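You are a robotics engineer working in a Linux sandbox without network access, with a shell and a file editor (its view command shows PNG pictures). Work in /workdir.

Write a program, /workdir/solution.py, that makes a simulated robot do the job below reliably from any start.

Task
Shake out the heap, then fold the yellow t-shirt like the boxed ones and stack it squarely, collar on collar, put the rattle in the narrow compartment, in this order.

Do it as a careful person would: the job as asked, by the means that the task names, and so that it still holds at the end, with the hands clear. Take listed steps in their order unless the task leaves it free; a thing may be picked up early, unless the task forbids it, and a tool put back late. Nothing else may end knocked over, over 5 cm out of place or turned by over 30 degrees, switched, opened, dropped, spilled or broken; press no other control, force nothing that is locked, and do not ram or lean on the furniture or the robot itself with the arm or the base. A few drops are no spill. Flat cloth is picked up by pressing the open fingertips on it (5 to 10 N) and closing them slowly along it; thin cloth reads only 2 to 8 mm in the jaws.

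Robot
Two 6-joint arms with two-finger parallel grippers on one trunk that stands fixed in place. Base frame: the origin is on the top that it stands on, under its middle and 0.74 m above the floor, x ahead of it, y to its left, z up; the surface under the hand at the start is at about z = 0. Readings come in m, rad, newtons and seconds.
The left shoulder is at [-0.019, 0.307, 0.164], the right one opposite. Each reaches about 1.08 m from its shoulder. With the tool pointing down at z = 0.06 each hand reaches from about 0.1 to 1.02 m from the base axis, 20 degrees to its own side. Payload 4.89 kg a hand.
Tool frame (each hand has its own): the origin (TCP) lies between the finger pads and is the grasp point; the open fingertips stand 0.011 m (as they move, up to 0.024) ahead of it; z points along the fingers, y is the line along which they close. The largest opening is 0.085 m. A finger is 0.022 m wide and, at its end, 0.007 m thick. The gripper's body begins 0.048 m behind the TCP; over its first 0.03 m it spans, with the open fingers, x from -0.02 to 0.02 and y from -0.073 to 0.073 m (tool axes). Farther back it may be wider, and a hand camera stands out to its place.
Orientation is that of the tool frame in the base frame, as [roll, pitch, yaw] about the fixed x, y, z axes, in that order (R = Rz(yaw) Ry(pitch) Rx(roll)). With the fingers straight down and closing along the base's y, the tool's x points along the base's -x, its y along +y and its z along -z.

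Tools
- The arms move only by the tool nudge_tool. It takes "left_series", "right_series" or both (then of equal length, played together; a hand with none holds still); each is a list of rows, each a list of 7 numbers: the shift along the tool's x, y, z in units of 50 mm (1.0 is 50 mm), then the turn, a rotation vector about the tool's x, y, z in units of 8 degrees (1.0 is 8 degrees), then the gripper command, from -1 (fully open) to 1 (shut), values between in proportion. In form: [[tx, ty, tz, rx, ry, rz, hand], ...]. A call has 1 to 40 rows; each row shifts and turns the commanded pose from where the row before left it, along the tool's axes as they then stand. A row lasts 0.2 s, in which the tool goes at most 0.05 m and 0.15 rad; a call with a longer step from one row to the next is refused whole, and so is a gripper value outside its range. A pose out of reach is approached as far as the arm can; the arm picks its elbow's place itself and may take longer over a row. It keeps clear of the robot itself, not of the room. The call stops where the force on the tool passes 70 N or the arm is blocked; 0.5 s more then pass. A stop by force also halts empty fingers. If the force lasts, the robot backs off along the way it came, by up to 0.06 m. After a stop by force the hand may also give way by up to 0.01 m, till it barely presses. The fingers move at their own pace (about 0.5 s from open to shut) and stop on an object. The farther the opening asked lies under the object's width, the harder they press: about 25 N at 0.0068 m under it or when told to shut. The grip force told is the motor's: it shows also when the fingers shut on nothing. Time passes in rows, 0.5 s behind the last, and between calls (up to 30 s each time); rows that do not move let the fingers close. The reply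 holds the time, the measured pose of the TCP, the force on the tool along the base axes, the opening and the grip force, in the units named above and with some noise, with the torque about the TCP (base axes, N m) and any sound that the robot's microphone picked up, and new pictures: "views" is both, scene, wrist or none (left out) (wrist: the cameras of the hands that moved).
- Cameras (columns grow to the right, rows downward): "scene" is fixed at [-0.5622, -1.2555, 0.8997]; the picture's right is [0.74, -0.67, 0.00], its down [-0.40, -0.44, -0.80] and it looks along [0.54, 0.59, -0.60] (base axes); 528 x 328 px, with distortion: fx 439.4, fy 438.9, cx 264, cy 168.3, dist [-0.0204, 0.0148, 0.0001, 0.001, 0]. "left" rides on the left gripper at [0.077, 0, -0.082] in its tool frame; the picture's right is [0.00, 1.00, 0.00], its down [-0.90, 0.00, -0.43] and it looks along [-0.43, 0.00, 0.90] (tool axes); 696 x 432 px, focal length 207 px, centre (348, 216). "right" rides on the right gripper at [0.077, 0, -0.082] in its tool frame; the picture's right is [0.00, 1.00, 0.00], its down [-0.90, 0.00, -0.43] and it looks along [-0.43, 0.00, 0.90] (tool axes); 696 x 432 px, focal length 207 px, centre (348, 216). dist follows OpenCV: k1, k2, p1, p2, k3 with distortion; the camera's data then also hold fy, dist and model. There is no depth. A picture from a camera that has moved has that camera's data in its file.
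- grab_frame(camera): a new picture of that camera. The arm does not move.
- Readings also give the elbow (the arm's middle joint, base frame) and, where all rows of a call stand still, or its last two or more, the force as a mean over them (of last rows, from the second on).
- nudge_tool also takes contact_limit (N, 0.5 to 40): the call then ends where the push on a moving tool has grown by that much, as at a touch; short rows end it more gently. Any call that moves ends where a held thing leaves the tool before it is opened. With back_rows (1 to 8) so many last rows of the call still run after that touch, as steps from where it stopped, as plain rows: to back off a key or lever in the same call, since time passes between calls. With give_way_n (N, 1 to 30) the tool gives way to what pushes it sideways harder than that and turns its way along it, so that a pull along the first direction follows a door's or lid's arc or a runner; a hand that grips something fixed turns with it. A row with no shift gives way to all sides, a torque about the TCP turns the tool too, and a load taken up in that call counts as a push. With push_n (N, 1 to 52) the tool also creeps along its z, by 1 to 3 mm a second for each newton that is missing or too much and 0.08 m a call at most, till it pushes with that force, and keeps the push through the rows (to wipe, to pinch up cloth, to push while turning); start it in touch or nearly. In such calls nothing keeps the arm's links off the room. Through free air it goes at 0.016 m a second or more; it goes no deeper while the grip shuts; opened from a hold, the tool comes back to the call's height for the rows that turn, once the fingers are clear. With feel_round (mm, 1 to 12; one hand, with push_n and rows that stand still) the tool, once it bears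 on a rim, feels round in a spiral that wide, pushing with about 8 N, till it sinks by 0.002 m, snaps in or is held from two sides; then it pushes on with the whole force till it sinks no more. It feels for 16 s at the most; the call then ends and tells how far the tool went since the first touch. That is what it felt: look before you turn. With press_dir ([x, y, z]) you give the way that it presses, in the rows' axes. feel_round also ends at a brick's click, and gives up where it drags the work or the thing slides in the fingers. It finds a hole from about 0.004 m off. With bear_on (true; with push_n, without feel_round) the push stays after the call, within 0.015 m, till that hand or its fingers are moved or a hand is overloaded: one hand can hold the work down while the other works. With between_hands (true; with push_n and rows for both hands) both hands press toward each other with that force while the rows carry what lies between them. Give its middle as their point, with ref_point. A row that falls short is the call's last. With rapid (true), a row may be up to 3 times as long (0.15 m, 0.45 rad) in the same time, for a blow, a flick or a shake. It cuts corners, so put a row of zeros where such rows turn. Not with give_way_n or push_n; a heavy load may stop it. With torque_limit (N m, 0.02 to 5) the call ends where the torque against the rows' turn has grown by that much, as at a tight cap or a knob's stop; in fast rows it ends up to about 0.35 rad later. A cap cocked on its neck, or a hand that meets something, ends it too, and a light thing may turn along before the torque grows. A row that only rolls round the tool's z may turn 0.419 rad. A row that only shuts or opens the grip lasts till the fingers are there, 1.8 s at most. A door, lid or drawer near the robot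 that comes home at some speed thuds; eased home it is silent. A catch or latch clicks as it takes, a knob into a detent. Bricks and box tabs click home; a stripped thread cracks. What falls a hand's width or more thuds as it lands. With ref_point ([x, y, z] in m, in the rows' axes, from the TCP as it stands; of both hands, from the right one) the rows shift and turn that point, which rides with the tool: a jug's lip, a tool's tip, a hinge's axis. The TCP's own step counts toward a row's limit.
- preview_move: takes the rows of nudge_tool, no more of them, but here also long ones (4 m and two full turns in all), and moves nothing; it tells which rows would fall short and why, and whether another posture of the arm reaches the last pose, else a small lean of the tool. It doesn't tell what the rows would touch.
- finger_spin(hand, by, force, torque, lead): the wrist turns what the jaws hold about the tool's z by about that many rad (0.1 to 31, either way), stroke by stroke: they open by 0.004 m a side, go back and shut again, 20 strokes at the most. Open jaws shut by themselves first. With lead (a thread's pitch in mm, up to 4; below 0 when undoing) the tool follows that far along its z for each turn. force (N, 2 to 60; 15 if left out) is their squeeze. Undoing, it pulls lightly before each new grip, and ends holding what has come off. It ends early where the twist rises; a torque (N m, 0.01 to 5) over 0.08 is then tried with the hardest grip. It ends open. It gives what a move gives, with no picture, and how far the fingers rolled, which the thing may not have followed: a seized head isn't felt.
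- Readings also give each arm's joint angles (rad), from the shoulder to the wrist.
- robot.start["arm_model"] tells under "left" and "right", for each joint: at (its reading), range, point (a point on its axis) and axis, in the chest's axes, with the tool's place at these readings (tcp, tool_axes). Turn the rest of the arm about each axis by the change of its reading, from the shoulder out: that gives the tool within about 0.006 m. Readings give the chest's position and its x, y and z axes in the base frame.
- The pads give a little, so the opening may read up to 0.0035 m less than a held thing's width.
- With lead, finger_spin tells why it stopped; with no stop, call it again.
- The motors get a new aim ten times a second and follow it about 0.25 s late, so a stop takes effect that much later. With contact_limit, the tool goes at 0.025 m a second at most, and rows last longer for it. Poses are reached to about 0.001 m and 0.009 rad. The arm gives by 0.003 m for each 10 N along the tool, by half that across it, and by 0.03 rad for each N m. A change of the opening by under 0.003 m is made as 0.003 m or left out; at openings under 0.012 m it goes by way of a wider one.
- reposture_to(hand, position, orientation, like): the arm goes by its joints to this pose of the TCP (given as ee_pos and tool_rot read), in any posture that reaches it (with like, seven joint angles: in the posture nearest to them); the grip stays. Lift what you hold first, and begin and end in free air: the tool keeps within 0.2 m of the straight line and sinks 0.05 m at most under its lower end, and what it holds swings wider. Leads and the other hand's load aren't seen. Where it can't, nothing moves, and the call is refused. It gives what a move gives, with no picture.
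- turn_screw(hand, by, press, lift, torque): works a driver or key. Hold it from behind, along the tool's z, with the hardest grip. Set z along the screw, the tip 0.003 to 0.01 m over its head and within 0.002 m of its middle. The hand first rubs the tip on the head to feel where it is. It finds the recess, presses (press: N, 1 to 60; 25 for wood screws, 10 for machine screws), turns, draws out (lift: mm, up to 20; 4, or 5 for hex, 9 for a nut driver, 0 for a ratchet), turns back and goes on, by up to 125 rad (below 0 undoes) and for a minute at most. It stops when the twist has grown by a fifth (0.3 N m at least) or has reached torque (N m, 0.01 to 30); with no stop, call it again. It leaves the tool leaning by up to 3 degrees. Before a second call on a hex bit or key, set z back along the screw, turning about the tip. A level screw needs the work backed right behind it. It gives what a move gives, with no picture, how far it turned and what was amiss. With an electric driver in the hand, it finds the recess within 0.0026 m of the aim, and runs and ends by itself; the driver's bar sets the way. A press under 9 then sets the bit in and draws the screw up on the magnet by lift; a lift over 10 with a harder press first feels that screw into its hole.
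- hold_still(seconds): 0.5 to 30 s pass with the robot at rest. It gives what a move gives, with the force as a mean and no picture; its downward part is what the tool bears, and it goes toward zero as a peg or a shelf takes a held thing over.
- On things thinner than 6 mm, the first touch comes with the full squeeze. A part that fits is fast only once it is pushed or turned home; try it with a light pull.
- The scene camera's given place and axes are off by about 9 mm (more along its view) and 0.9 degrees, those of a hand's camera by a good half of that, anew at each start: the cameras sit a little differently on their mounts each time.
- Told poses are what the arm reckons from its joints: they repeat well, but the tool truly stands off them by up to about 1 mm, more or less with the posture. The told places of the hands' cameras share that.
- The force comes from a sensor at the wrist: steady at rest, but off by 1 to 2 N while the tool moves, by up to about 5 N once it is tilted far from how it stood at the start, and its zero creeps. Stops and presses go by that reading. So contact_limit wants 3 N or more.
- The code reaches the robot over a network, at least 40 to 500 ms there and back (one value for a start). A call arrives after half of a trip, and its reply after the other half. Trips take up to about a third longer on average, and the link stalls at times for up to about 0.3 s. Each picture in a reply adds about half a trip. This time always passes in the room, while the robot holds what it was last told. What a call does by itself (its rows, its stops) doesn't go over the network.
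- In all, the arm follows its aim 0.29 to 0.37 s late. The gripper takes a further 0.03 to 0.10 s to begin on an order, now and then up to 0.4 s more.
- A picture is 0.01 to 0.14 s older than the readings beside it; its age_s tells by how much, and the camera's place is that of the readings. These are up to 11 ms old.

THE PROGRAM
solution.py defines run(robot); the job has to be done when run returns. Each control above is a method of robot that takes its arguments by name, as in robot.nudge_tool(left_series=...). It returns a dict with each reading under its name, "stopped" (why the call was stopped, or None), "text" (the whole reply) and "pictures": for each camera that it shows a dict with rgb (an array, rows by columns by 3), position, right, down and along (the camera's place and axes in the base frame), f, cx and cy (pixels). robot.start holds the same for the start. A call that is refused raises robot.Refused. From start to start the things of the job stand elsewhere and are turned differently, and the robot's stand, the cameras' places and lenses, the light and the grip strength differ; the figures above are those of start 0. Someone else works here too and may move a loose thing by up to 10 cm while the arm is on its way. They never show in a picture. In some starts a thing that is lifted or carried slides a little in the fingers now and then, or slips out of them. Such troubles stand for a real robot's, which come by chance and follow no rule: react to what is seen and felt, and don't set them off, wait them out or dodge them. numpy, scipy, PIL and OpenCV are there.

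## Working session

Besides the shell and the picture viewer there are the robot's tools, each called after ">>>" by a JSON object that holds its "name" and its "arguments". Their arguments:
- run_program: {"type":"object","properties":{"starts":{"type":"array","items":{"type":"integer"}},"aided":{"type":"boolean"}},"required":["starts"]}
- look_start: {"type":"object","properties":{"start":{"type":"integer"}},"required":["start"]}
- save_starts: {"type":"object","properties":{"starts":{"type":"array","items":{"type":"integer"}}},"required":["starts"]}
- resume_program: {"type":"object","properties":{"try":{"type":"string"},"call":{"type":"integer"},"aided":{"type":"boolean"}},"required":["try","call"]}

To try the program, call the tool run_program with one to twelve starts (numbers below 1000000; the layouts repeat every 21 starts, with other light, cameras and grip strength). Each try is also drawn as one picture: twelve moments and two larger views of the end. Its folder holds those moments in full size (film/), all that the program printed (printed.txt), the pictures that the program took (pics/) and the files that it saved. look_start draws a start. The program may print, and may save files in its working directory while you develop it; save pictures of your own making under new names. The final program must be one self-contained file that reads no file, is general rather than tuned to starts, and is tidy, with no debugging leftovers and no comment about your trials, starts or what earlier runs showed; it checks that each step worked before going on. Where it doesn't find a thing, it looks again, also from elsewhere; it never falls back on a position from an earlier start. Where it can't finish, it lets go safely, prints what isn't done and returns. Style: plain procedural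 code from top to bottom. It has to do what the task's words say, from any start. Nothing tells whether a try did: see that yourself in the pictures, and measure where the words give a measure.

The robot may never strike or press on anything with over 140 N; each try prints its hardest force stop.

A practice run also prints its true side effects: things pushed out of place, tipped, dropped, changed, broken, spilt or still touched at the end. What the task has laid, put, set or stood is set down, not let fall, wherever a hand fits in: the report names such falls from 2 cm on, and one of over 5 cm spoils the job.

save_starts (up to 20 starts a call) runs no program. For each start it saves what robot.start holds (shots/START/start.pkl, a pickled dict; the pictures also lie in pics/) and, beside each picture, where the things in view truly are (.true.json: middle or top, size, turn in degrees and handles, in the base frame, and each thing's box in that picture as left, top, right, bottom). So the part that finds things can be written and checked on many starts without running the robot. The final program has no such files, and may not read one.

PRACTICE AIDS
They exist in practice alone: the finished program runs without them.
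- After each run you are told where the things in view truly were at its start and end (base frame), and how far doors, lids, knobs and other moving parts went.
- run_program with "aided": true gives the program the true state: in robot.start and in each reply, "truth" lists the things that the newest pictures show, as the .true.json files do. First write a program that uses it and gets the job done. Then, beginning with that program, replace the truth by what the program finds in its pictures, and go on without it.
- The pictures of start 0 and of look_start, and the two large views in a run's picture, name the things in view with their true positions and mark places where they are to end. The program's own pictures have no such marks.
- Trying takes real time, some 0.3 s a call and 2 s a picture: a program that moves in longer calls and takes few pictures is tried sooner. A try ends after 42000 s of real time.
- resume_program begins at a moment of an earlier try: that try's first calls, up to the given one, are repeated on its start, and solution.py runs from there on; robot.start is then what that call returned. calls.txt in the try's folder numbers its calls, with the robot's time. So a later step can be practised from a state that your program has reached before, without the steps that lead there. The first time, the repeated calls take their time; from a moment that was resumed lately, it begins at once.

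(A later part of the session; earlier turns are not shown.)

```bash
cd /workdir; sed -n 290,530p src/c_do.py; cat src/e_run.py
```

```text
            break
        cloth = see_cloth()
        shirt = read_shirt(cloth)
        if not shirt["front_up"] and flat_place(cloth, shirt):
            return cloth, flat_place(cloth, shirt)
    raise Trouble("the shirt would not lie flat")


# ---------------------------------------------------------------- folding

def carry_edge(grips, inward, course):
    """Pinches an edge at two grips (where the outer finger stands, opening) and takes both along a course.

    The course is made for each grip from the place that the fingers shut on: (place, height, part of the tilt, opening).
    Tells whether both pinches held; if not, the edge is put back.
    """
    def plans():
        for tilt in (30, 15, 0, -12):
            for left, right in sorted((grips, grips[::-1]), key=lambda pair: pair[1][0][1] - pair[0][0][1]):
                grip, line = {"left": left, "right": right}, left[0] - right[0]
                splay = unit(across(inward) * (across(inward) @ line)) * max(0, 0.20 - np.linalg.norm(line)) * 110
                options = {hand: yaws_for(hand, heading(inward), wrap(90 - heading(line)) / 2) for hand in HANDS}
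                path = {hand: [at(place, z, None, -SIDE[hand] * splay - inward * tilt * part, opening, 0.04)
                               for place, z, part, opening in course(grip[hand][0] + inward * grip[hand][1])]
                        for hand in HANDS}
                for pick in ((0, 0), (0, 1), (1, 0)):
                    yield {"spots": {hand: at(grip[hand][0] + inward * grip[hand][1] / 2, PRESS, options[hand][k],
                                              -SIDE[hand] * splay, grip[hand][1]) for hand, k in zip(HANDS, pick)},
                           "drift": {hand: inward * grip[hand][1] / 2 for hand in HANDS}, "path": path}

    plan = first_clear(plans())
    press(plan)
    move(chain(closing(plan), {hand: plan["path"][hand][:1] for hand in HANDS}))
    if holding(HANDS):
        move({hand: plan["path"][hand][1:] for hand in HANDS})
        return True
    move({hand: [at(spot[:2], 0.01, None, spot[4:6])] + letting_go(spot[:2], 0.01) for hand, spot in plan["spots"].items()})
    return False


def fold_over(grips, inward, crease, landing, sweep):
    """Turns an edge over about a crease, lets go, and brushes the end of the flap flat."""
    def course(held):
        radius = (crease - held) @ inward
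        end = held + inward * 2 * radius
        return [(held + inward * radius * (1 - np.cos(np.pi * part)),
                 0.008 + 0.7 * radius * np.sin(np.pi * part) + (landing - 0.008) * part, part, 0)
                for part in np.linspace(0, 1, 7)[1:]] + [
            (end, landing, 1, 0.016), (end + inward * 0.006, landing, 0, 0.024),
            (end + inward * (0.006 + sweep) / 2, landing, 0, 0.024), (end + inward * sweep, landing, 0, 0.024), (None, 0.13, 0, 0.024)]

    return carry_edge(grips, inward, course)


def fold_side(cloth, shirt, side, crease):
    """Folds one side in, sleeve and all. Tells the outline and the shirt's place afterwards."""
    for _ in range(3):
        rim, grips = in_shirt(shirt, cloth["outline"]) * (1, side), []
        for stretch in (np.abs(rim[:, 0] - 0.125) < 0.02, np.abs(rim[:, 0] - (rim[rim[:, 1] > crease, 0].max() - 0.03)) < 0.008):
            u, v = rim[stretch][rim[stretch, 1].argmax()]
            inset, opening = (0.008, 0.032) if v > 0.18 else (0.003, 0.028)
            grips.append((on_shirt(shirt, u, side * (v - inset)), opening))
            if v < crease + 0.035:
                raise Trouble("a side would not stay folded")
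        fold_over(grips, -side * across(shirt["axis"]), on_shirt(shirt, 0.0, side * crease), 0.012, 0.05)
        stays = rim[:, 1] < crease - 0.03
        points, normals = rim[stays] * (1, side), in_shirt(shirt, shirt["origin"] + cloth["normals"][stays])
        cloth = see_cloth()
        shirt, match = settle_pattern(cloth, shirt, points, normals, np.ones(len(points)))
        if match.mean() < 0.7:
            raise Trouble("the shirt was pulled out of shape")
        if (side * in_shirt(shirt, cloth["outline"])[:, 1]).max() < crease + 0.022:
            return cloth, shirt
    raise Trouble("a side would not fold")


def see_pack(place, axis, z=0.012):
    """The outline of the folded shirt, seen from right over it, and its rectangle."""
    cloth = see_cloth(look_at(place), z)
    return cloth, rectangle(cloth, axis)


def end_grips(cloth, pack, inset):
    """Two grips on the end that lies opposite the collar."""
    rim = in_shirt(pack, cloth["outline"])
    return [(on_shirt(pack, rim[np.abs(rim[:, 1] - v) < 0.005, 0].max() - inset, v), 0.035) for v in (-0.062, 0.062)]


def fold_hem(cloth, strip, crease):
    """Folds the hem up to the shoulders. Tells the outline and its rectangle afterwards."""
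    for _ in range(3):
        if fold_over(end_grips(cloth, strip, 0.004), -strip["axis"], on_shirt(strip, crease, 0.0), 0.028, 0.04):
            return see_pack(on_shirt(strip, crease / 2, 0.0), strip["axis"])
        cloth = see_cloth()
        strip = rectangle(cloth, strip["axis"])
    raise Trouble("the hem would not be picked up")


def turn_over(cloth, pack):
    """Lifts the folded shirt by its fold till it hangs, and lays it on its other side. Tells outline and rectangle afterwards."""
    back, hang = pack["axis"], pack["length"] - 0.02

    def course(held):
        stand = held + back * (0.02 + hang)
        end = stand - back * (hang + abs(stand[0] - np.clip(stand[0], 0.24, S["wall"] - 0.11)))
        return [(held + back * 0.01, 0.035, 0, 0), (end + back * hang, hang + 0.035, 0, 0), (None, None, 0, 0),
                (end + back * (hang - 0.02), hang, 0, 0), (end + back * 0.04, 0.045, 1, 0), (end, 0.016, 1, 0),
                (end, 0.02, 1, 0.016), (end - back * 0.004, 0.024, 1, 0.03), (end - back * 0.03, 0.04, 1, 0.03), (None, 0.13, 0, 0.03)]

    for _ in range(3):
        if carry_edge(end_grips(cloth, pack, -0.005), -back, course):
            return see_pack((S["pose"]["left"][:2] + S["pose"]["right"][:2]) / 2 + 0.13 * back, -back)
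        cloth, pack = see_pack(cloth["inside"].mean(0), back)
    raise Trouble("the folded shirt would not be picked up")


def fold_like(pile, cloth, shirt):
    """Folds the shirt, which lies on its front, to the size of the boxed ones and turns its front up. Tells its rectangle."""
    for side in (1, -1):
        cloth, shirt = fold_side(cloth, shirt, side, pile["width"] / 2 - 0.004)
    strip = rectangle(cloth, shirt["axis"])
    if not is_neat(cloth, strip, LENGTH - 0.012, pile["width"] - 0.006):
        raise Trouble("the sides are not folded neatly")
    cloth, pack = fold_hem(cloth, strip, pile["length"] - 0.004)
    if not is_neat(cloth, pack, pile["length"] - 0.008, pile["width"]):
        raise Trouble("the hem is not folded neatly")
    cloth, pack = turn_over(cloth, pack)
    if not is_neat(cloth, pack, pile["length"], pile["width"]) or not faces_up(cloth, pack):
        raise Trouble("the folded shirt did not turn over neatly")
    return pack


# ---------------------------------------------------------------- stacking

PIVOT = 0.135       # a folded shirt that is pulled sideways by its fold swings about a point this far behind it
BITE = 0.011        # how far inside the fold the fingertips hold it
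LOW = 0.014         # held no higher than this, it stays flat while it swings


def towing_course(pack, pile):
    """The hand's (place, heading of the shirt, height) on the way along the table, round to face the box, and onto the pile."""
    here, facing = on_shirt(pack, pack["length"] - BITE - PIVOT, 0.0), heading(pack["axis"])
    ahead = on_shirt(pile, -min(0.23, S["wall"] - 0.125 - pile["origin"][0]), 0.0)
    goal = on_shirt(pile, (pile["length"] + pack["length"]) / 2 - BITE - PIVOT - 0.023, 0.0)
    stops = [(ahead + (-0.01, 0.27), LOW)] * bool(here[1] > ahead[1] + 0.37)
    stops += [(ahead, LOW), (ahead + 0.005 * pile["axis"], LOW)]
    stops += [(place, pile["top"] + 0.033) for place in (ahead + 0.025 * pile["axis"], goal)]
    course = [(here, facing, LOW)]
    for place, z in stops:
        swing = wrap(heading(place - here) - facing)
        if abs(swing) > 0.5:
            course += [(here, facing + part, LOW) for part in np.linspace(0, swing, int(abs(swing) / 15) + 2)[1:]]
        here, facing = place, facing + swing
        course.append((here, facing, z))
    return [(place + PIVOT * along(way), way, z) for place, way, z in course]


def tow(pack, pile):
    """Takes the folded shirt by the middle of its fold, draws it onto the pile and lets go there."""
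    course, opening, tilt = towing_course(pack, pile), 0.055, 35
    slant, start, swing, ahead, top = np.radians(tilt), course[0][1], course[-1][1] - course[0][1], pile["axis"], pile["top"]
    end = course[-1][0] + 0.017 * ahead
    leave = [at(end + 0.008 * ahead, top + 0.016, pace=0.02), at(end, top + 0.009), at(z=top + 0.014, grip=0.016),
             at(end + 0.003 * ahead, top + 0.018, grip=0.03), at(end + 0.03 * ahead, top + 0.028, pace=0.015), at(z=0.15)]

    def plans():
        for yaw in yaws_for("right", start, swing / 2):
            for lean, aside in ((35, 0), (35, 12), (30, 22), (20, 30)):
                path = [at(place, z, yaw + way - start, -tilt * along(way), pace=0.04) for place, way, z in course]
                for point in path:
                    point[4] = max(point[4], -200 * (S["wall"] - 0.09 - point[0]))
                axes = leaning(-across(ahead) * aside) @ tool_frame(at(0, 0, yaw + swing, -ahead * lean))[1]
                path[-1][3:6] = np.hstack(attitude(axes, yaw + swing))
                spot = at(on_shirt(pack, pack["length"] + 0.004 - np.cos(slant) * opening / 2, 0.0),
                          PRESS + np.sin(slant) * (opening / 2 + 0.007) - 0.003, yaw, -tilt * pack["axis"], opening)
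                yield {"spots": {"right": spot}, "course": path, "path": {"right": path + leave}}

    plan = first_clear(plans())
    press(plan)
    pose = S["pose"]["right"]
    shut = np.r_[course[0][0], pose[2] - np.sin(slant) * opening / 2 + 0.003]
    move({"right": [at(pose[:2] + (shut - pose[:3])[:2] * i / 4, pose[2] + (shut[2] - pose[2]) * i / 4,
                       pose[3] + 0.7 * (i % 2), grip=opening * (1 - i / 4)) for i in range(1, 5)]
          + [at(z=shut[2] + 0.003), plan["course"][0]]})
    for path in (plan["course"][1:-2], plan["course"][-2:] + leave):
        if not holding(["right"]):
            raise Trouble("the folded shirt is not in the fingers")
        move({"right": path})


def stack(pack, pile):
    """Stacks the folded shirt on the pile. Where it gets away from the fingers on the open table, it is taken again."""
    middle, axis = on_shirt(pack, pack["length"] / 2, 0.0), pack["axis"]
    for _ in range(4):
        cloth, pack = see_pack(middle, axis)
        if not is_neat(cloth, pack, pile["length"], pile["width"]) or cloth["inside"][:, 1].mean() < pile["origin"][1] + 0.15:
            break
        try:
            return tow(pack, pile)
        except Blocked:
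            raise
        except Trouble as trouble:
            print("Trying again:", trouble)
            axis = -unit(S["pose"]["right"][4:6])
            middle = S["pose"]["right"][:2] - 0.11 * axis
            set_down()
    raise Trouble("the folded shirt did not get to the pile")


def see_stack(pile):
    """The yellow cloth in the box, and whether it lies on the pile neatly, edge on edge and collar on collar."""
    view = at(on_shirt(pile, pile["length"] / 2, 0.0) + (0.10, 0), 0.22, 0, (-20, 0), WIDE)
    cloth = see_cloth(look_from({"right": view}), pile["top"] + 0.012)
    pack = rectangle(cloth, pile["axis"])
    u, v = np.meshgrid((0.0, 1.0), (-0.5, 0.5))
    these, those = [on_shirt(shape, u * shape["length"], v * shape["width"]) for shape in (pack, pile)]
    square = np.abs(in_shirt(pile, these) - in_shirt(pile, those)).max() < 0.024
    return cloth, square and is_neat(cloth, pack, pile["length"], pile["width"]) and faces_up(cloth, pack)


def put_shirt_away(cloth):
    S["pile"], S["shakes left"] = see_pile(), 26
    cloth = see_cloth(look_at(cloth["inside"].mean(0)))
    while S["shakes left"] > 0:
        try:
            pack = fold_like(S["pile"], *shake_out(cloth))
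            S["pile"] = see_pile()
            stack(pack, S["pile"])
            cloth, neat = see_stack(S["pile"])
            if neat:
                return
            print("Starting over: the shirt does not lie neatly on the pile")
        except Trouble as trouble:
            print("Starting over:", trouble)
            set_down()
            cloth = see_cloth()
    raise Trouble("the shirt would not come out neat")


# ---------------------------------------------------------------- the job

def survey():
    """Finds the wall ahead, which bounds the arms' room, and tells where the heap lies."""
    pictures = look_from(OVER_SIDES)
    wall = find_wall(pictures[0]) or find_wall(look_from(OVER_MIDDLE)[0])
    if wall:
        S["wall"] = wall - 0.003
    return see_cloth(pictures)


def run(robot):
    undone = ["shaking out, folding and stacking the yellow t-shirt", "putting the rattle in the narrow compartment"]
    begin(robot)
    try:
        put_shirt_away(survey())
        undone.pop(0)
        put_rattle_away(S["pile"])
        undone.pop(0)
    except Trouble as trouble:
        print("Giving up:", trouble)
    try:
        set_down()
        travel({})
    except Trouble as trouble:
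        print("The hands could not go to rest:", trouble)
    print("Not done: " + "; ".join(undone) if undone else "All done.")
```

```bash
cd /workdir; cat src/d_rattle.py; cat dev/dry.py; cat /tmp/t5.py; cat /tmp/t11.py
```

```text
# ---------------------------------------------------------------- putting the rattle away

OPEN_TABLE = np.array([0.33, -0.10])
RATTLE_VIEWS = [("right", (0.24, -0.06), 0.22, 0, (-20, 0)), ("left", (0.22, 0.12), 0.22, 0, (-20, 0)),
                ("right", (0.14, -0.13), 0.20, 30, (-15, 0)), ("right", (0.42, -0.30), 0.29, 0, (0, 0)),
                ("right", (0.40, -0.65), 0.29, 0, (-10, 0)), ("right", (0.16, -0.74), 0.25, 0, (-15, 0)),
                ("left", (0.45, 0.22), 0.29, 0, (0, 0))]


def see_rattle():
    for hand, *view in RATTLE_VIEWS:
        if route({hand: at(*view, WIDE)}):
            rattle = find_rattle(*look_from({hand: at(*view, WIDE)}))
            if rattle:
                return rattle
    raise Trouble("the rattle is not in sight")


def over_compartment(pile):
    """Pictures of the narrow compartment, from one place after another."""
    place = on_shirt(pile, pile["length"] + 0.054, 0.0)
    for shift, lean in (((0.09, -0.03), (-15, 0)), ((0.08, -0.09), (-15, 10)), ((0.14, -0.03), (-20, 0))):
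        view = {"right": at(place + shift, 0.22, 0, lean, WIDE)}
        if route(view):
            yield look_from(view)[0]


def see_compartment(pile):
    for picture in over_compartment(pile):
        compartment = find_compartment(picture, pile)
        if compartment:
            return compartment
    raise Trouble("the narrow compartment is not in sight")


def beside_rattle(point, yaw, pitch, roll, back=0.0, **rest):
    """The waypoint with the fingers round a point of the rattle, or that far back from it; the rattle lies along yaw."""
    axes = turn([0, 0, np.radians(yaw)]) @ turn([np.radians(roll), 0, 0]) @ turn([0, np.radians(pitch), 0]) @ UPRIGHT
    tips = point + (0.009 - back) * axes[:, 2]
    return at(tips[:2], tips[2], *attitude(axes, yaw), **rest)


def rattle_plans(rattle, compartment, pile):
    """Ways to carry the rattle: straight to the compartment or, where that can't be done, out onto the open table."""
    def plan(hand, shift, yaw, pitch, roll, goal, goal_yaw, goal_roll, via):
        point = rattle["middle"] + np.r_[shift * rattle["axis"], 0]
        out, clear = point + (0.04, 0, 0.03), np.r_[max(point[0], 0.22), point[1], max(point[2] + 0.05, 0.08)]
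        opening = 0.06 if shift else 0.04
        return {"hand": hand, "stays": hand == "right" and len(via) > 0, "width": BALL if shift else 0.012,
                "hover": beside_rattle(point, yaw, pitch, roll, 0.075, grip=WIDE),
                "reach": [beside_rattle(point, yaw, pitch, roll, 0.045, grip=opening), beside_rattle(point, yaw, pitch, roll, pace=0.02)],
                "carry": [beside_rattle(out, yaw, pitch, roll, pace=0.025), beside_rattle(clear, yaw, pitch, roll)]
                + [beside_rattle(place, yaw + (goal_yaw - yaw) * part, pitch, 0) for place, part in via]
                + [beside_rattle(goal, goal_yaw, pitch, goal_roll, back) for back in (0.14 if via else 0.06, 0.012)],
                "lower": [beside_rattle(goal, goal_yaw, pitch, goal_roll, -0.012, pace=0.003)],
                "leave": [at(grip=opening - 0.01), beside_rattle(goal, goal_yaw, pitch, goal_roll, 0.14, pace=0.03)]}

    facing = heading(rattle["axis"])
    toward_pile = -pile["axis"]
    via = [(np.r_[0.37, -0.28, 0.16], 0.4), (np.r_[0.31, -0.64, 0.17], 0.8)]
    for pitch in (0, 15, -15, 28, -28):
        for yaw in yaws_for("right", facing + 90):
            for goal_yaw in yaws_for("right", heading(compartment["axis"]) + 90):
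                goal = np.r_[compartment["middle"], 0.004 + BALL / 2]
                roll = 12 * np.sign(across(along(goal_yaw)) @ toward_pile)
                yield plan("right", 0.0, yaw, pitch, 0, goal, goal_yaw, roll, via)
    if np.linalg.norm(rattle["middle"][:2] - OPEN_TABLE) > 0.05:
        ball = BALLS_APART / 2
        ways = [(shift, twist, pitch, roll) for shift, twists in ((0.0, [0]), (ball, [0, 25, -25]), (-ball, [0, 25, -25]))
                for twist in twists for pitch in (0, 15, -15, 28, -28) + (42, -42) * (shift != 0) for roll in (0, 14, -14)]
        for shift, twist, pitch, roll in sorted(ways, key=lambda way: np.abs(way) @ (800, 1, 1, 2)):
            for hand in HANDS if rattle["middle"][1] > 0 else HANDS[::-1]:
                for yaw in yaws_for(hand, facing + twist + 90):
                    yield plan(hand, shift, yaw, pitch, roll, np.r_[OPEN_TABLE, BALL / 2], np.clip(yaw, -60, 60), roll, [])


def carry_rattle(rattle, compartment, pile):
    """Takes the rattle one stage on. Tells where it is seen instead, if not where expected, and whether it has arrived."""
    best = None
    for plan in rattle_plans(rattle, compartment, pile):
        hand = plan["hand"]
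        found = route({hand: plan["hover"]}, {hand: plan["reach"] + plan["carry"] + plan["lower"] + plan["leave"]})
        if found and (best is None or found[1] > best[1] + 0.002) and in_reach(chain(found[0], {hand: plan["reach"] + plan["carry"][:2]})):
            best = (*found, plan)
        if best and best[1] > 0.008:
            break
    if best is None:
        raise Trouble("no clear way to the rattle")
    way, _, plan = best
    hand = plan["hand"]
    move(way)
    seen = find_rattle(take_picture(hand))
    if seen is None or np.linalg.norm(seen["middle"] - rattle["middle"]) > 0.006 or abs(seen["axis"] @ rattle["axis"]) < 0.99:
        return seen, False
    move({hand: plan["reach"] + [at(grip=plan["width"] - 0.01)]})
    if abs(S["width"][hand] - plan["width"]) > 0.007:
        raise Trouble("the fingers missed the rattle")
    move({hand: plan["carry"]})
    if S["width"][hand] < plan["width"] - 0.007:
        raise Trouble("the rattle slipped from the fingers")
    move({hand: plan["lower"]}, contact_limit=4.0)
    move({hand: plan["leave"]})
    return None, plan["stays"]


def rattle_is_in(compartment, pile):
    for picture in over_compartment(pile):
        rattle = find_rattle(picture)
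        if rattle:
            u, v = in_shirt({"origin": compartment["middle"], "axis": compartment["axis"]}, rattle["middle"][:2])
            return abs(u) < compartment["length"] / 2 and abs(v) < 0.03 and rattle["middle"][2] < 0.04
    return False


def put_rattle_away(pile):
    compartment, rattle = see_compartment(pile), None
    for _ in range(12):
        try:
            rattle, arrived = carry_rattle(rattle or see_rattle(), compartment, pile)
        except Trouble as trouble:
            print("Trying again:", trouble)
            rattle, arrived = None, S["pose"]["right"][1] < -0.55
            set_down()
        if arrived and rattle_is_in(compartment, pile):
            return
    raise Trouble("the rattle would not go into its compartment")
# kinematics-only dry run of the steps on drawn shirts
exec(open('/workdir/dev/off.py').read())
class Dry(Rb):
    def __init__(s, st):
        Rb.__init__(s, st); s.r=dict(s.start); s.t=0; s.rows=0
    def nudge_tool(s, views='none', rapid=False, contact_limit=None, **kw):
        r=dict(s.r)
        for h in HANDS:
            rows=kw.get(h+'_series')
            if not rows: continue
            assert len(rows)<=40
            p=np.array(r[h+'_ee_pos']); R=Rotation.from_euler('xyz',r[h+'_tool_rot']).as_matrix(); q=np.array(r[h+'_joint angles'])
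            for w in rows:
                w=np.array(w); k=3 if rapid else 1
                assert np.linalg.norm(w[:3])<=k+1e-6 and np.linalg.norm(w[3:6])*np.radians(8)<=0.15*k+1e-6 and abs(w[6])<=1,w
                p=p+R@w[:3]*0.05; R=R@turn(w[3:6]*np.radians(8)); S['tool'][h]=(p,R); q2=angles_for(h,q,measured_pose(h)); assert q2 is not None,('reach',h,p); q=q2
            r[h+'_ee_pos']=list(p); r[h+'_tool_rot']=list(Rotation.from_matrix(R).as_euler('xyz')); r[h+'_joint angles']=list(q); r[h+'_width']=max(0.004,(1-w[6])/2*0.085); n=len(rows)
            r[h+'_force']=[0,0,8 if p[2]<0.04 else 0]
        s.t+=0.2*n+0.9; s.r=r; r['stopped']=None; return r
def drawn(poly):
    area=(-0.1,-1.0,0.75,0.56); m=np.zeros((567,1040),np.uint8)
    cv2.fillPoly(m,[np.int32(((np.array(poly)-area[:2])/PIXEL)[:,::-1])],1); c=shape_of(m>0,area); c['print']=[]; c['whole']=True; return c
def drawn_shirt(o,a):
    sh={'origin':np.array(o,float),'axis':along(a),'front_up':False}; return drawn(on_shirt(sh,*pattern()[0].T)),sh
_fc=first_clear
def first_clear(plans):
    t0=time.time(); p=_fc(plans); print('   room %.3f cpu %.1f'%(p['room'],time.time()-t0),{h:v[:6] for h,v in p['spots'].items()},p.get('lean',''),p.get('way_to_lay',''), {h:v[-1][:6] for h,v in row_poses(p['path']).items()} if 0 else ''); return p
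def tryit(name,f,*a):
    t=S['robot'].t; print(name)
    try: f(*a); print('   sim %.0f'%(S['robot'].t-t))
    except Trouble as e: print('   TROUBLE',e)
def why(path):
    rows, angles = row_poses(path), dict(S["angles"]); balls = {hand: arm_balls(hand, angles[hand]) for hand in HANDS}; least=(1,'')
    for i in range(len(next(iter(rows.values())))):
        for hand in rows:
            q=angles[hand]; angles[hand] = angles_for(hand, q, rows[hand][i])
            if angles[hand] is None: return 'reach %s %s from %s'%(hand,rows[hand][i],q)
            b=balls[hand] = arm_balls(hand, angles[hand]); g=[room_gap(x[None]) for x in b]; k=np.argmin(g)
            least=min(least,(g[k],'room %s ball %d %s at %s'%(hand,k,b[k],rows[hand][i])))
            least=min(least,(gap_between(b[:6],b[-6:])-0.01,'self %s at %s'%(hand,rows[hand][i])))
        l, r = balls["left"][:, None], balls["right"][None]
        d=np.linalg.norm(l[..., :3] - r[..., :3], axis=2) - l[..., 3] - r[..., 3]-0.01
        least=min(least,(d.min(),'arms %s at %s'%(np.unravel_index(d.argmin(),d.shape),[rows[h][i][:6] for h in rows])))
    return '%.3f %s'%least
_cl=clearance; VERB=[0]
def clearance(path):
    c=_cl(path)
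    if VERB[0]>0 and c<0.012: VERB[0]-=1; print('     ',why(path))
    return c
def layout(st):
    th=[t for f in glob.glob(f'/workdir/shots/{st}/pics/*.true.json') for t in json.load(open(f))['things']]
    n=[t for t in th if 'narrow' in t['name']]; r=[t for t in th if t['name']=='rattle']
    if not n: return None,r
    a=wrap(n[0]['yaw']+90,180); pc=np.array(n[0]['top'][:2])+0.173*along(a)
    return {'origin':pc+along(a)*0.115,'axis':-along(a),'length':0.229,'width':0.189,'top':0.046,'c':pc,'a':a,'comp':np.array(n[0]['top'][:2])},r
exec(open('/workdir/dev/dry.py').read())
C=pickle.load(open('/tmp/cloths.pkl','rb'))
for wall in (0.742,0.69):
  for k,(c,t,w) in C.items():
    if not k.startswith('018') or not 4<=int(k[-3:])<=9 or c['outline'][:,0].max()>wall-0.03: continue
    begin(Dry(0)); S['wall']=wall; S['pile']=layout(0)[0]; travel(OVER_MIDDLE); s=read_shirt(c); r0=dict(S['robot'].r); p0=dict(S['pose'])
    for n,f in holds_for(c,s,(1,0) if c['size']>0.066 else (0,1),['one end']):
        if n=='one end' and c['size']>0.1 or n=='far ends' and c['size']>0.066: continue
        S['robot'].r=dict(r0); note(r0); S['pose']=dict(p0); print(wall,k,n,end='')
        try: f()
        except Trouble as e: print('   TROUBLE',e)
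exec(open('/workdir/dev/dry.py').read())
C=pickle.load(open('/tmp/cloths.pkl','rb'))
c=C['018_start211/p006'][0]
begin(Dry(0)); S['wall']=0.69; S['pile']=layout(0)[0]; travel(OVER_MIDDLE); h=find_hem(c); print(h, on_shirt(h,LENGTH,0.))
VERB[0]=4
tryit('hem',shake_by_hem,c,h)
```

```bash
cd /workdir; cat dev/off.py; cat dev/e10.py; cat dev/e9.py; python /tmp/t11.py
```

```text
# offline helpers: load the source parts and feed them saved pictures
import sys, pickle, glob, time, json, os
from PIL import Image
for f in sorted(glob.glob('/workdir/src/[a-y]_*.py')): exec(compile(open(f).read(), f, 'exec'))
np.set_printoptions(precision=3, suppress=True, linewidth=200)
class Rb:
    class Refused(Exception): pass
    def __init__(s, st): s.start=pickle.load(open(f'/workdir/shots/{st%21 if st%21<20 else 0}/start.pkl','rb'))
    def grab_frame(s, camera): return {'pictures':{camera:s.pic}}
def feed(pic, hand='right'):
    A=np.array([[0,1,0],[-0.9026,0,-0.4305],[-0.4305,0,0.9026]]); B=np.array([pic['right'],pic['down'],pic['along']])
    R=B.T@A; S['tool'][hand]=(pic['position']-R@[0.077,0,-0.082],R); S['robot'].pic=pic
    return take_picture(hand)
def old(f, hand='right'): return feed(pickle.load(open(f,'rb'))['pic'],hand)
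def rgb_top(pics, area, z=0.005):
    return np.dstack([blend(pics,[p['rgb'][...,k] for p in pics],area,z)[0] for k in range(3)]).clip(0,255).astype(np.uint8).copy()
def dots(im, area, pts, c, r=0):
    for q in np.atleast_2d(pts): cv2.circle(im,(int(round((q[1]-area[1])/PIXEL)),int(round((q[0]-area[0])/PIXEL))),r,c,1)
def sheet(out, ims, cols, sc=1):
    h=max(i.shape[0] for i in ims); w=max(i.shape[1] for i in ims)
    ims=[np.pad(i,((0,h-i.shape[0]),(0,w-i.shape[1]),(0,0))) for i in ims]
    while len(ims)%cols: ims.append(ims[0]*0)
    im=np.vstack([np.hstack(ims[i:i+cols]) for i in range(0,len(ims),cols)])
    if sc!=1: im=cv2.resize(im,None,fx=sc,fy=sc,interpolation=cv2.INTER_AREA if sc<1 else cv2.INTER_CUBIC)
    Image.fromarray(im).save(out)
def label(im,t,y=12): cv2.putText(im,t,(3,y),0,0.42,(0,0,160))
def shows(sh): return ' '.join('%s %.1f/%.1f'%(k[:3],*sh['shows'][k]) for k in ('collar','shoulder','sleeve','cuff','side','hem'))
_move = move
def move(path, **o):
    if not D.get("watch") or len(path) > 1 or len(path["right"]) < 12: return _move(path, **o)
    pts = path["right"]
    for i in range(0, len(pts), 3):
        _move({"right": pts[i:i + 3]}); peek(*D["watch"])
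def run(robot):
    begin(Spy(robot)); S["wall"] = 0.7345
    pile = {'origin': np.array([0.386, -0.777]), 'axis': unit([-0.995, 0.099]), 'length': 0.2266, 'width': 0.1866, 'top': 0.047}
    pack = {'origin': np.array([0.236, -0.03]), 'axis': unit([0.998, -0.058]), 'length': 0.2398, 'width': 0.2034}
    try:
        D["watch"] = ["right"]
        stack(pack, pile)
        c = on_shirt(pile, 0.115, 0.0)
        cloth = see_cloth(look_from({"right": at(c + (0.10, 0), 0.22, 0, (-20, 0), WIDE)}), 0.058)
        stage("stacked", rectangle(cloth, pile["axis"]), pile)
        peek("scene")
    except Exception:
        print(traceback.format_exc())
def run(robot):
    global TWIST, EASE, OVER, SHAKES
    begin(Spy(robot)); i = start_no() % 100
    TWIST = [0, 25, 45][i % 3]; EASE = [0.0, 0.01][i % 2]; OVER = [0.065, 0.045][i // 2 % 2]; SHAKES = 6; collar = i in (1, 5, 6, 8)
    print("VARIANT twist", TWIST, "ease", EASE, "over", OVER, "collar", collar)
    pile = None
    try:
        pictures = look_from(OVER_SIDES); S["wall"] = find_wall(pictures[0]) - 0.003; print("wall", S["wall"])
        pile = see_pile()
        cloth = see_cloth(look_at(find_cloth(pictures)["inside"].mean(0)))
        cloth, shirt = shake_out(cloth)
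        stage("flat", shows(shirt))
        for side in (1, -1):
            fold_side(cloth, shirt, side, pile["width"] / 2 + 0.001)
            cloth = see_cloth(); shirt = follow_shirt(cloth, shirt)
        strip = rectangle(cloth, shirt["axis"]); stage("strip", strip, shirt)
        if collar:
            try:
                fold_collar(cloth, strip, 0.226)
                axis = -strip["axis"]; place = on_shirt(strip, 0.335, 0.0)
            except Trouble as t:
                print("collar failed", t); set_down(); collar = False; cloth = see_cloth(); strip = rectangle(cloth, shirt["axis"])
        if not collar:
            fold_hem(cloth, strip, 0.228)
            cloth = see_cloth(look_at(on_shirt(strip, 0.115, 0.0)), 0.012); pack = rectangle(cloth, strip["axis"]); stage("pack", pack)
            turn_over(cloth, pack)
            axis = -pack["axis"]; place = (S["pose"]["left"] + S["pose"]["right"])[:2] / 2 + 0.13 * pack["axis"]
        cloth = see_cloth(look_at(place), 0.012); pack = rectangle(cloth, axis); stage("front up", pack)
        stack(pack, pile)
        c = on_shirt(pile, 0.115, 0.0)
        cloth = see_cloth(look_from({"right": at(c + (0.10, 0), 0.22, 0, (-20, 0), WIDE)}), 0.058)
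        stage("stacked", rectangle(cloth, pile["axis"]), pile)
        peek("scene")
    except Exception:
        print(traceback.format_exc())
    try:
        set_down()
        put_rattle_away(pile); stage("rattle in")
        travel({})
    except Exception:
        print(traceback.format_exc())
{'origin': array([ 0.631, -0.026]), 'axis': array([-0.999,  0.035]), 'width': np.float64(0.3137709627699182)} [ 0.201 -0.011]
hem
      -0.007 room left ball 6 [-0.063  0.507  0.562  0.08 ] at [  0.218   0.127   0.13  -92.      0.      0.      0.035]
      -0.007 room left ball 6 [-0.063  0.507  0.562  0.08 ] at [  0.218   0.127   0.13  -92.      0.      0.      0.035]
      -0.007 room left ball 6 [-0.063  0.507  0.562  0.08 ] at [  0.218   0.127   0.13  -92.      0.      0.      0.035]
      -0.007 room left ball 6 [-0.063  0.507  0.562  0.08 ] at [  0.218   0.127   0.13  -92.      0.      0.      0.035]
   TROUBLE no clear way to take hold of the cloth
```

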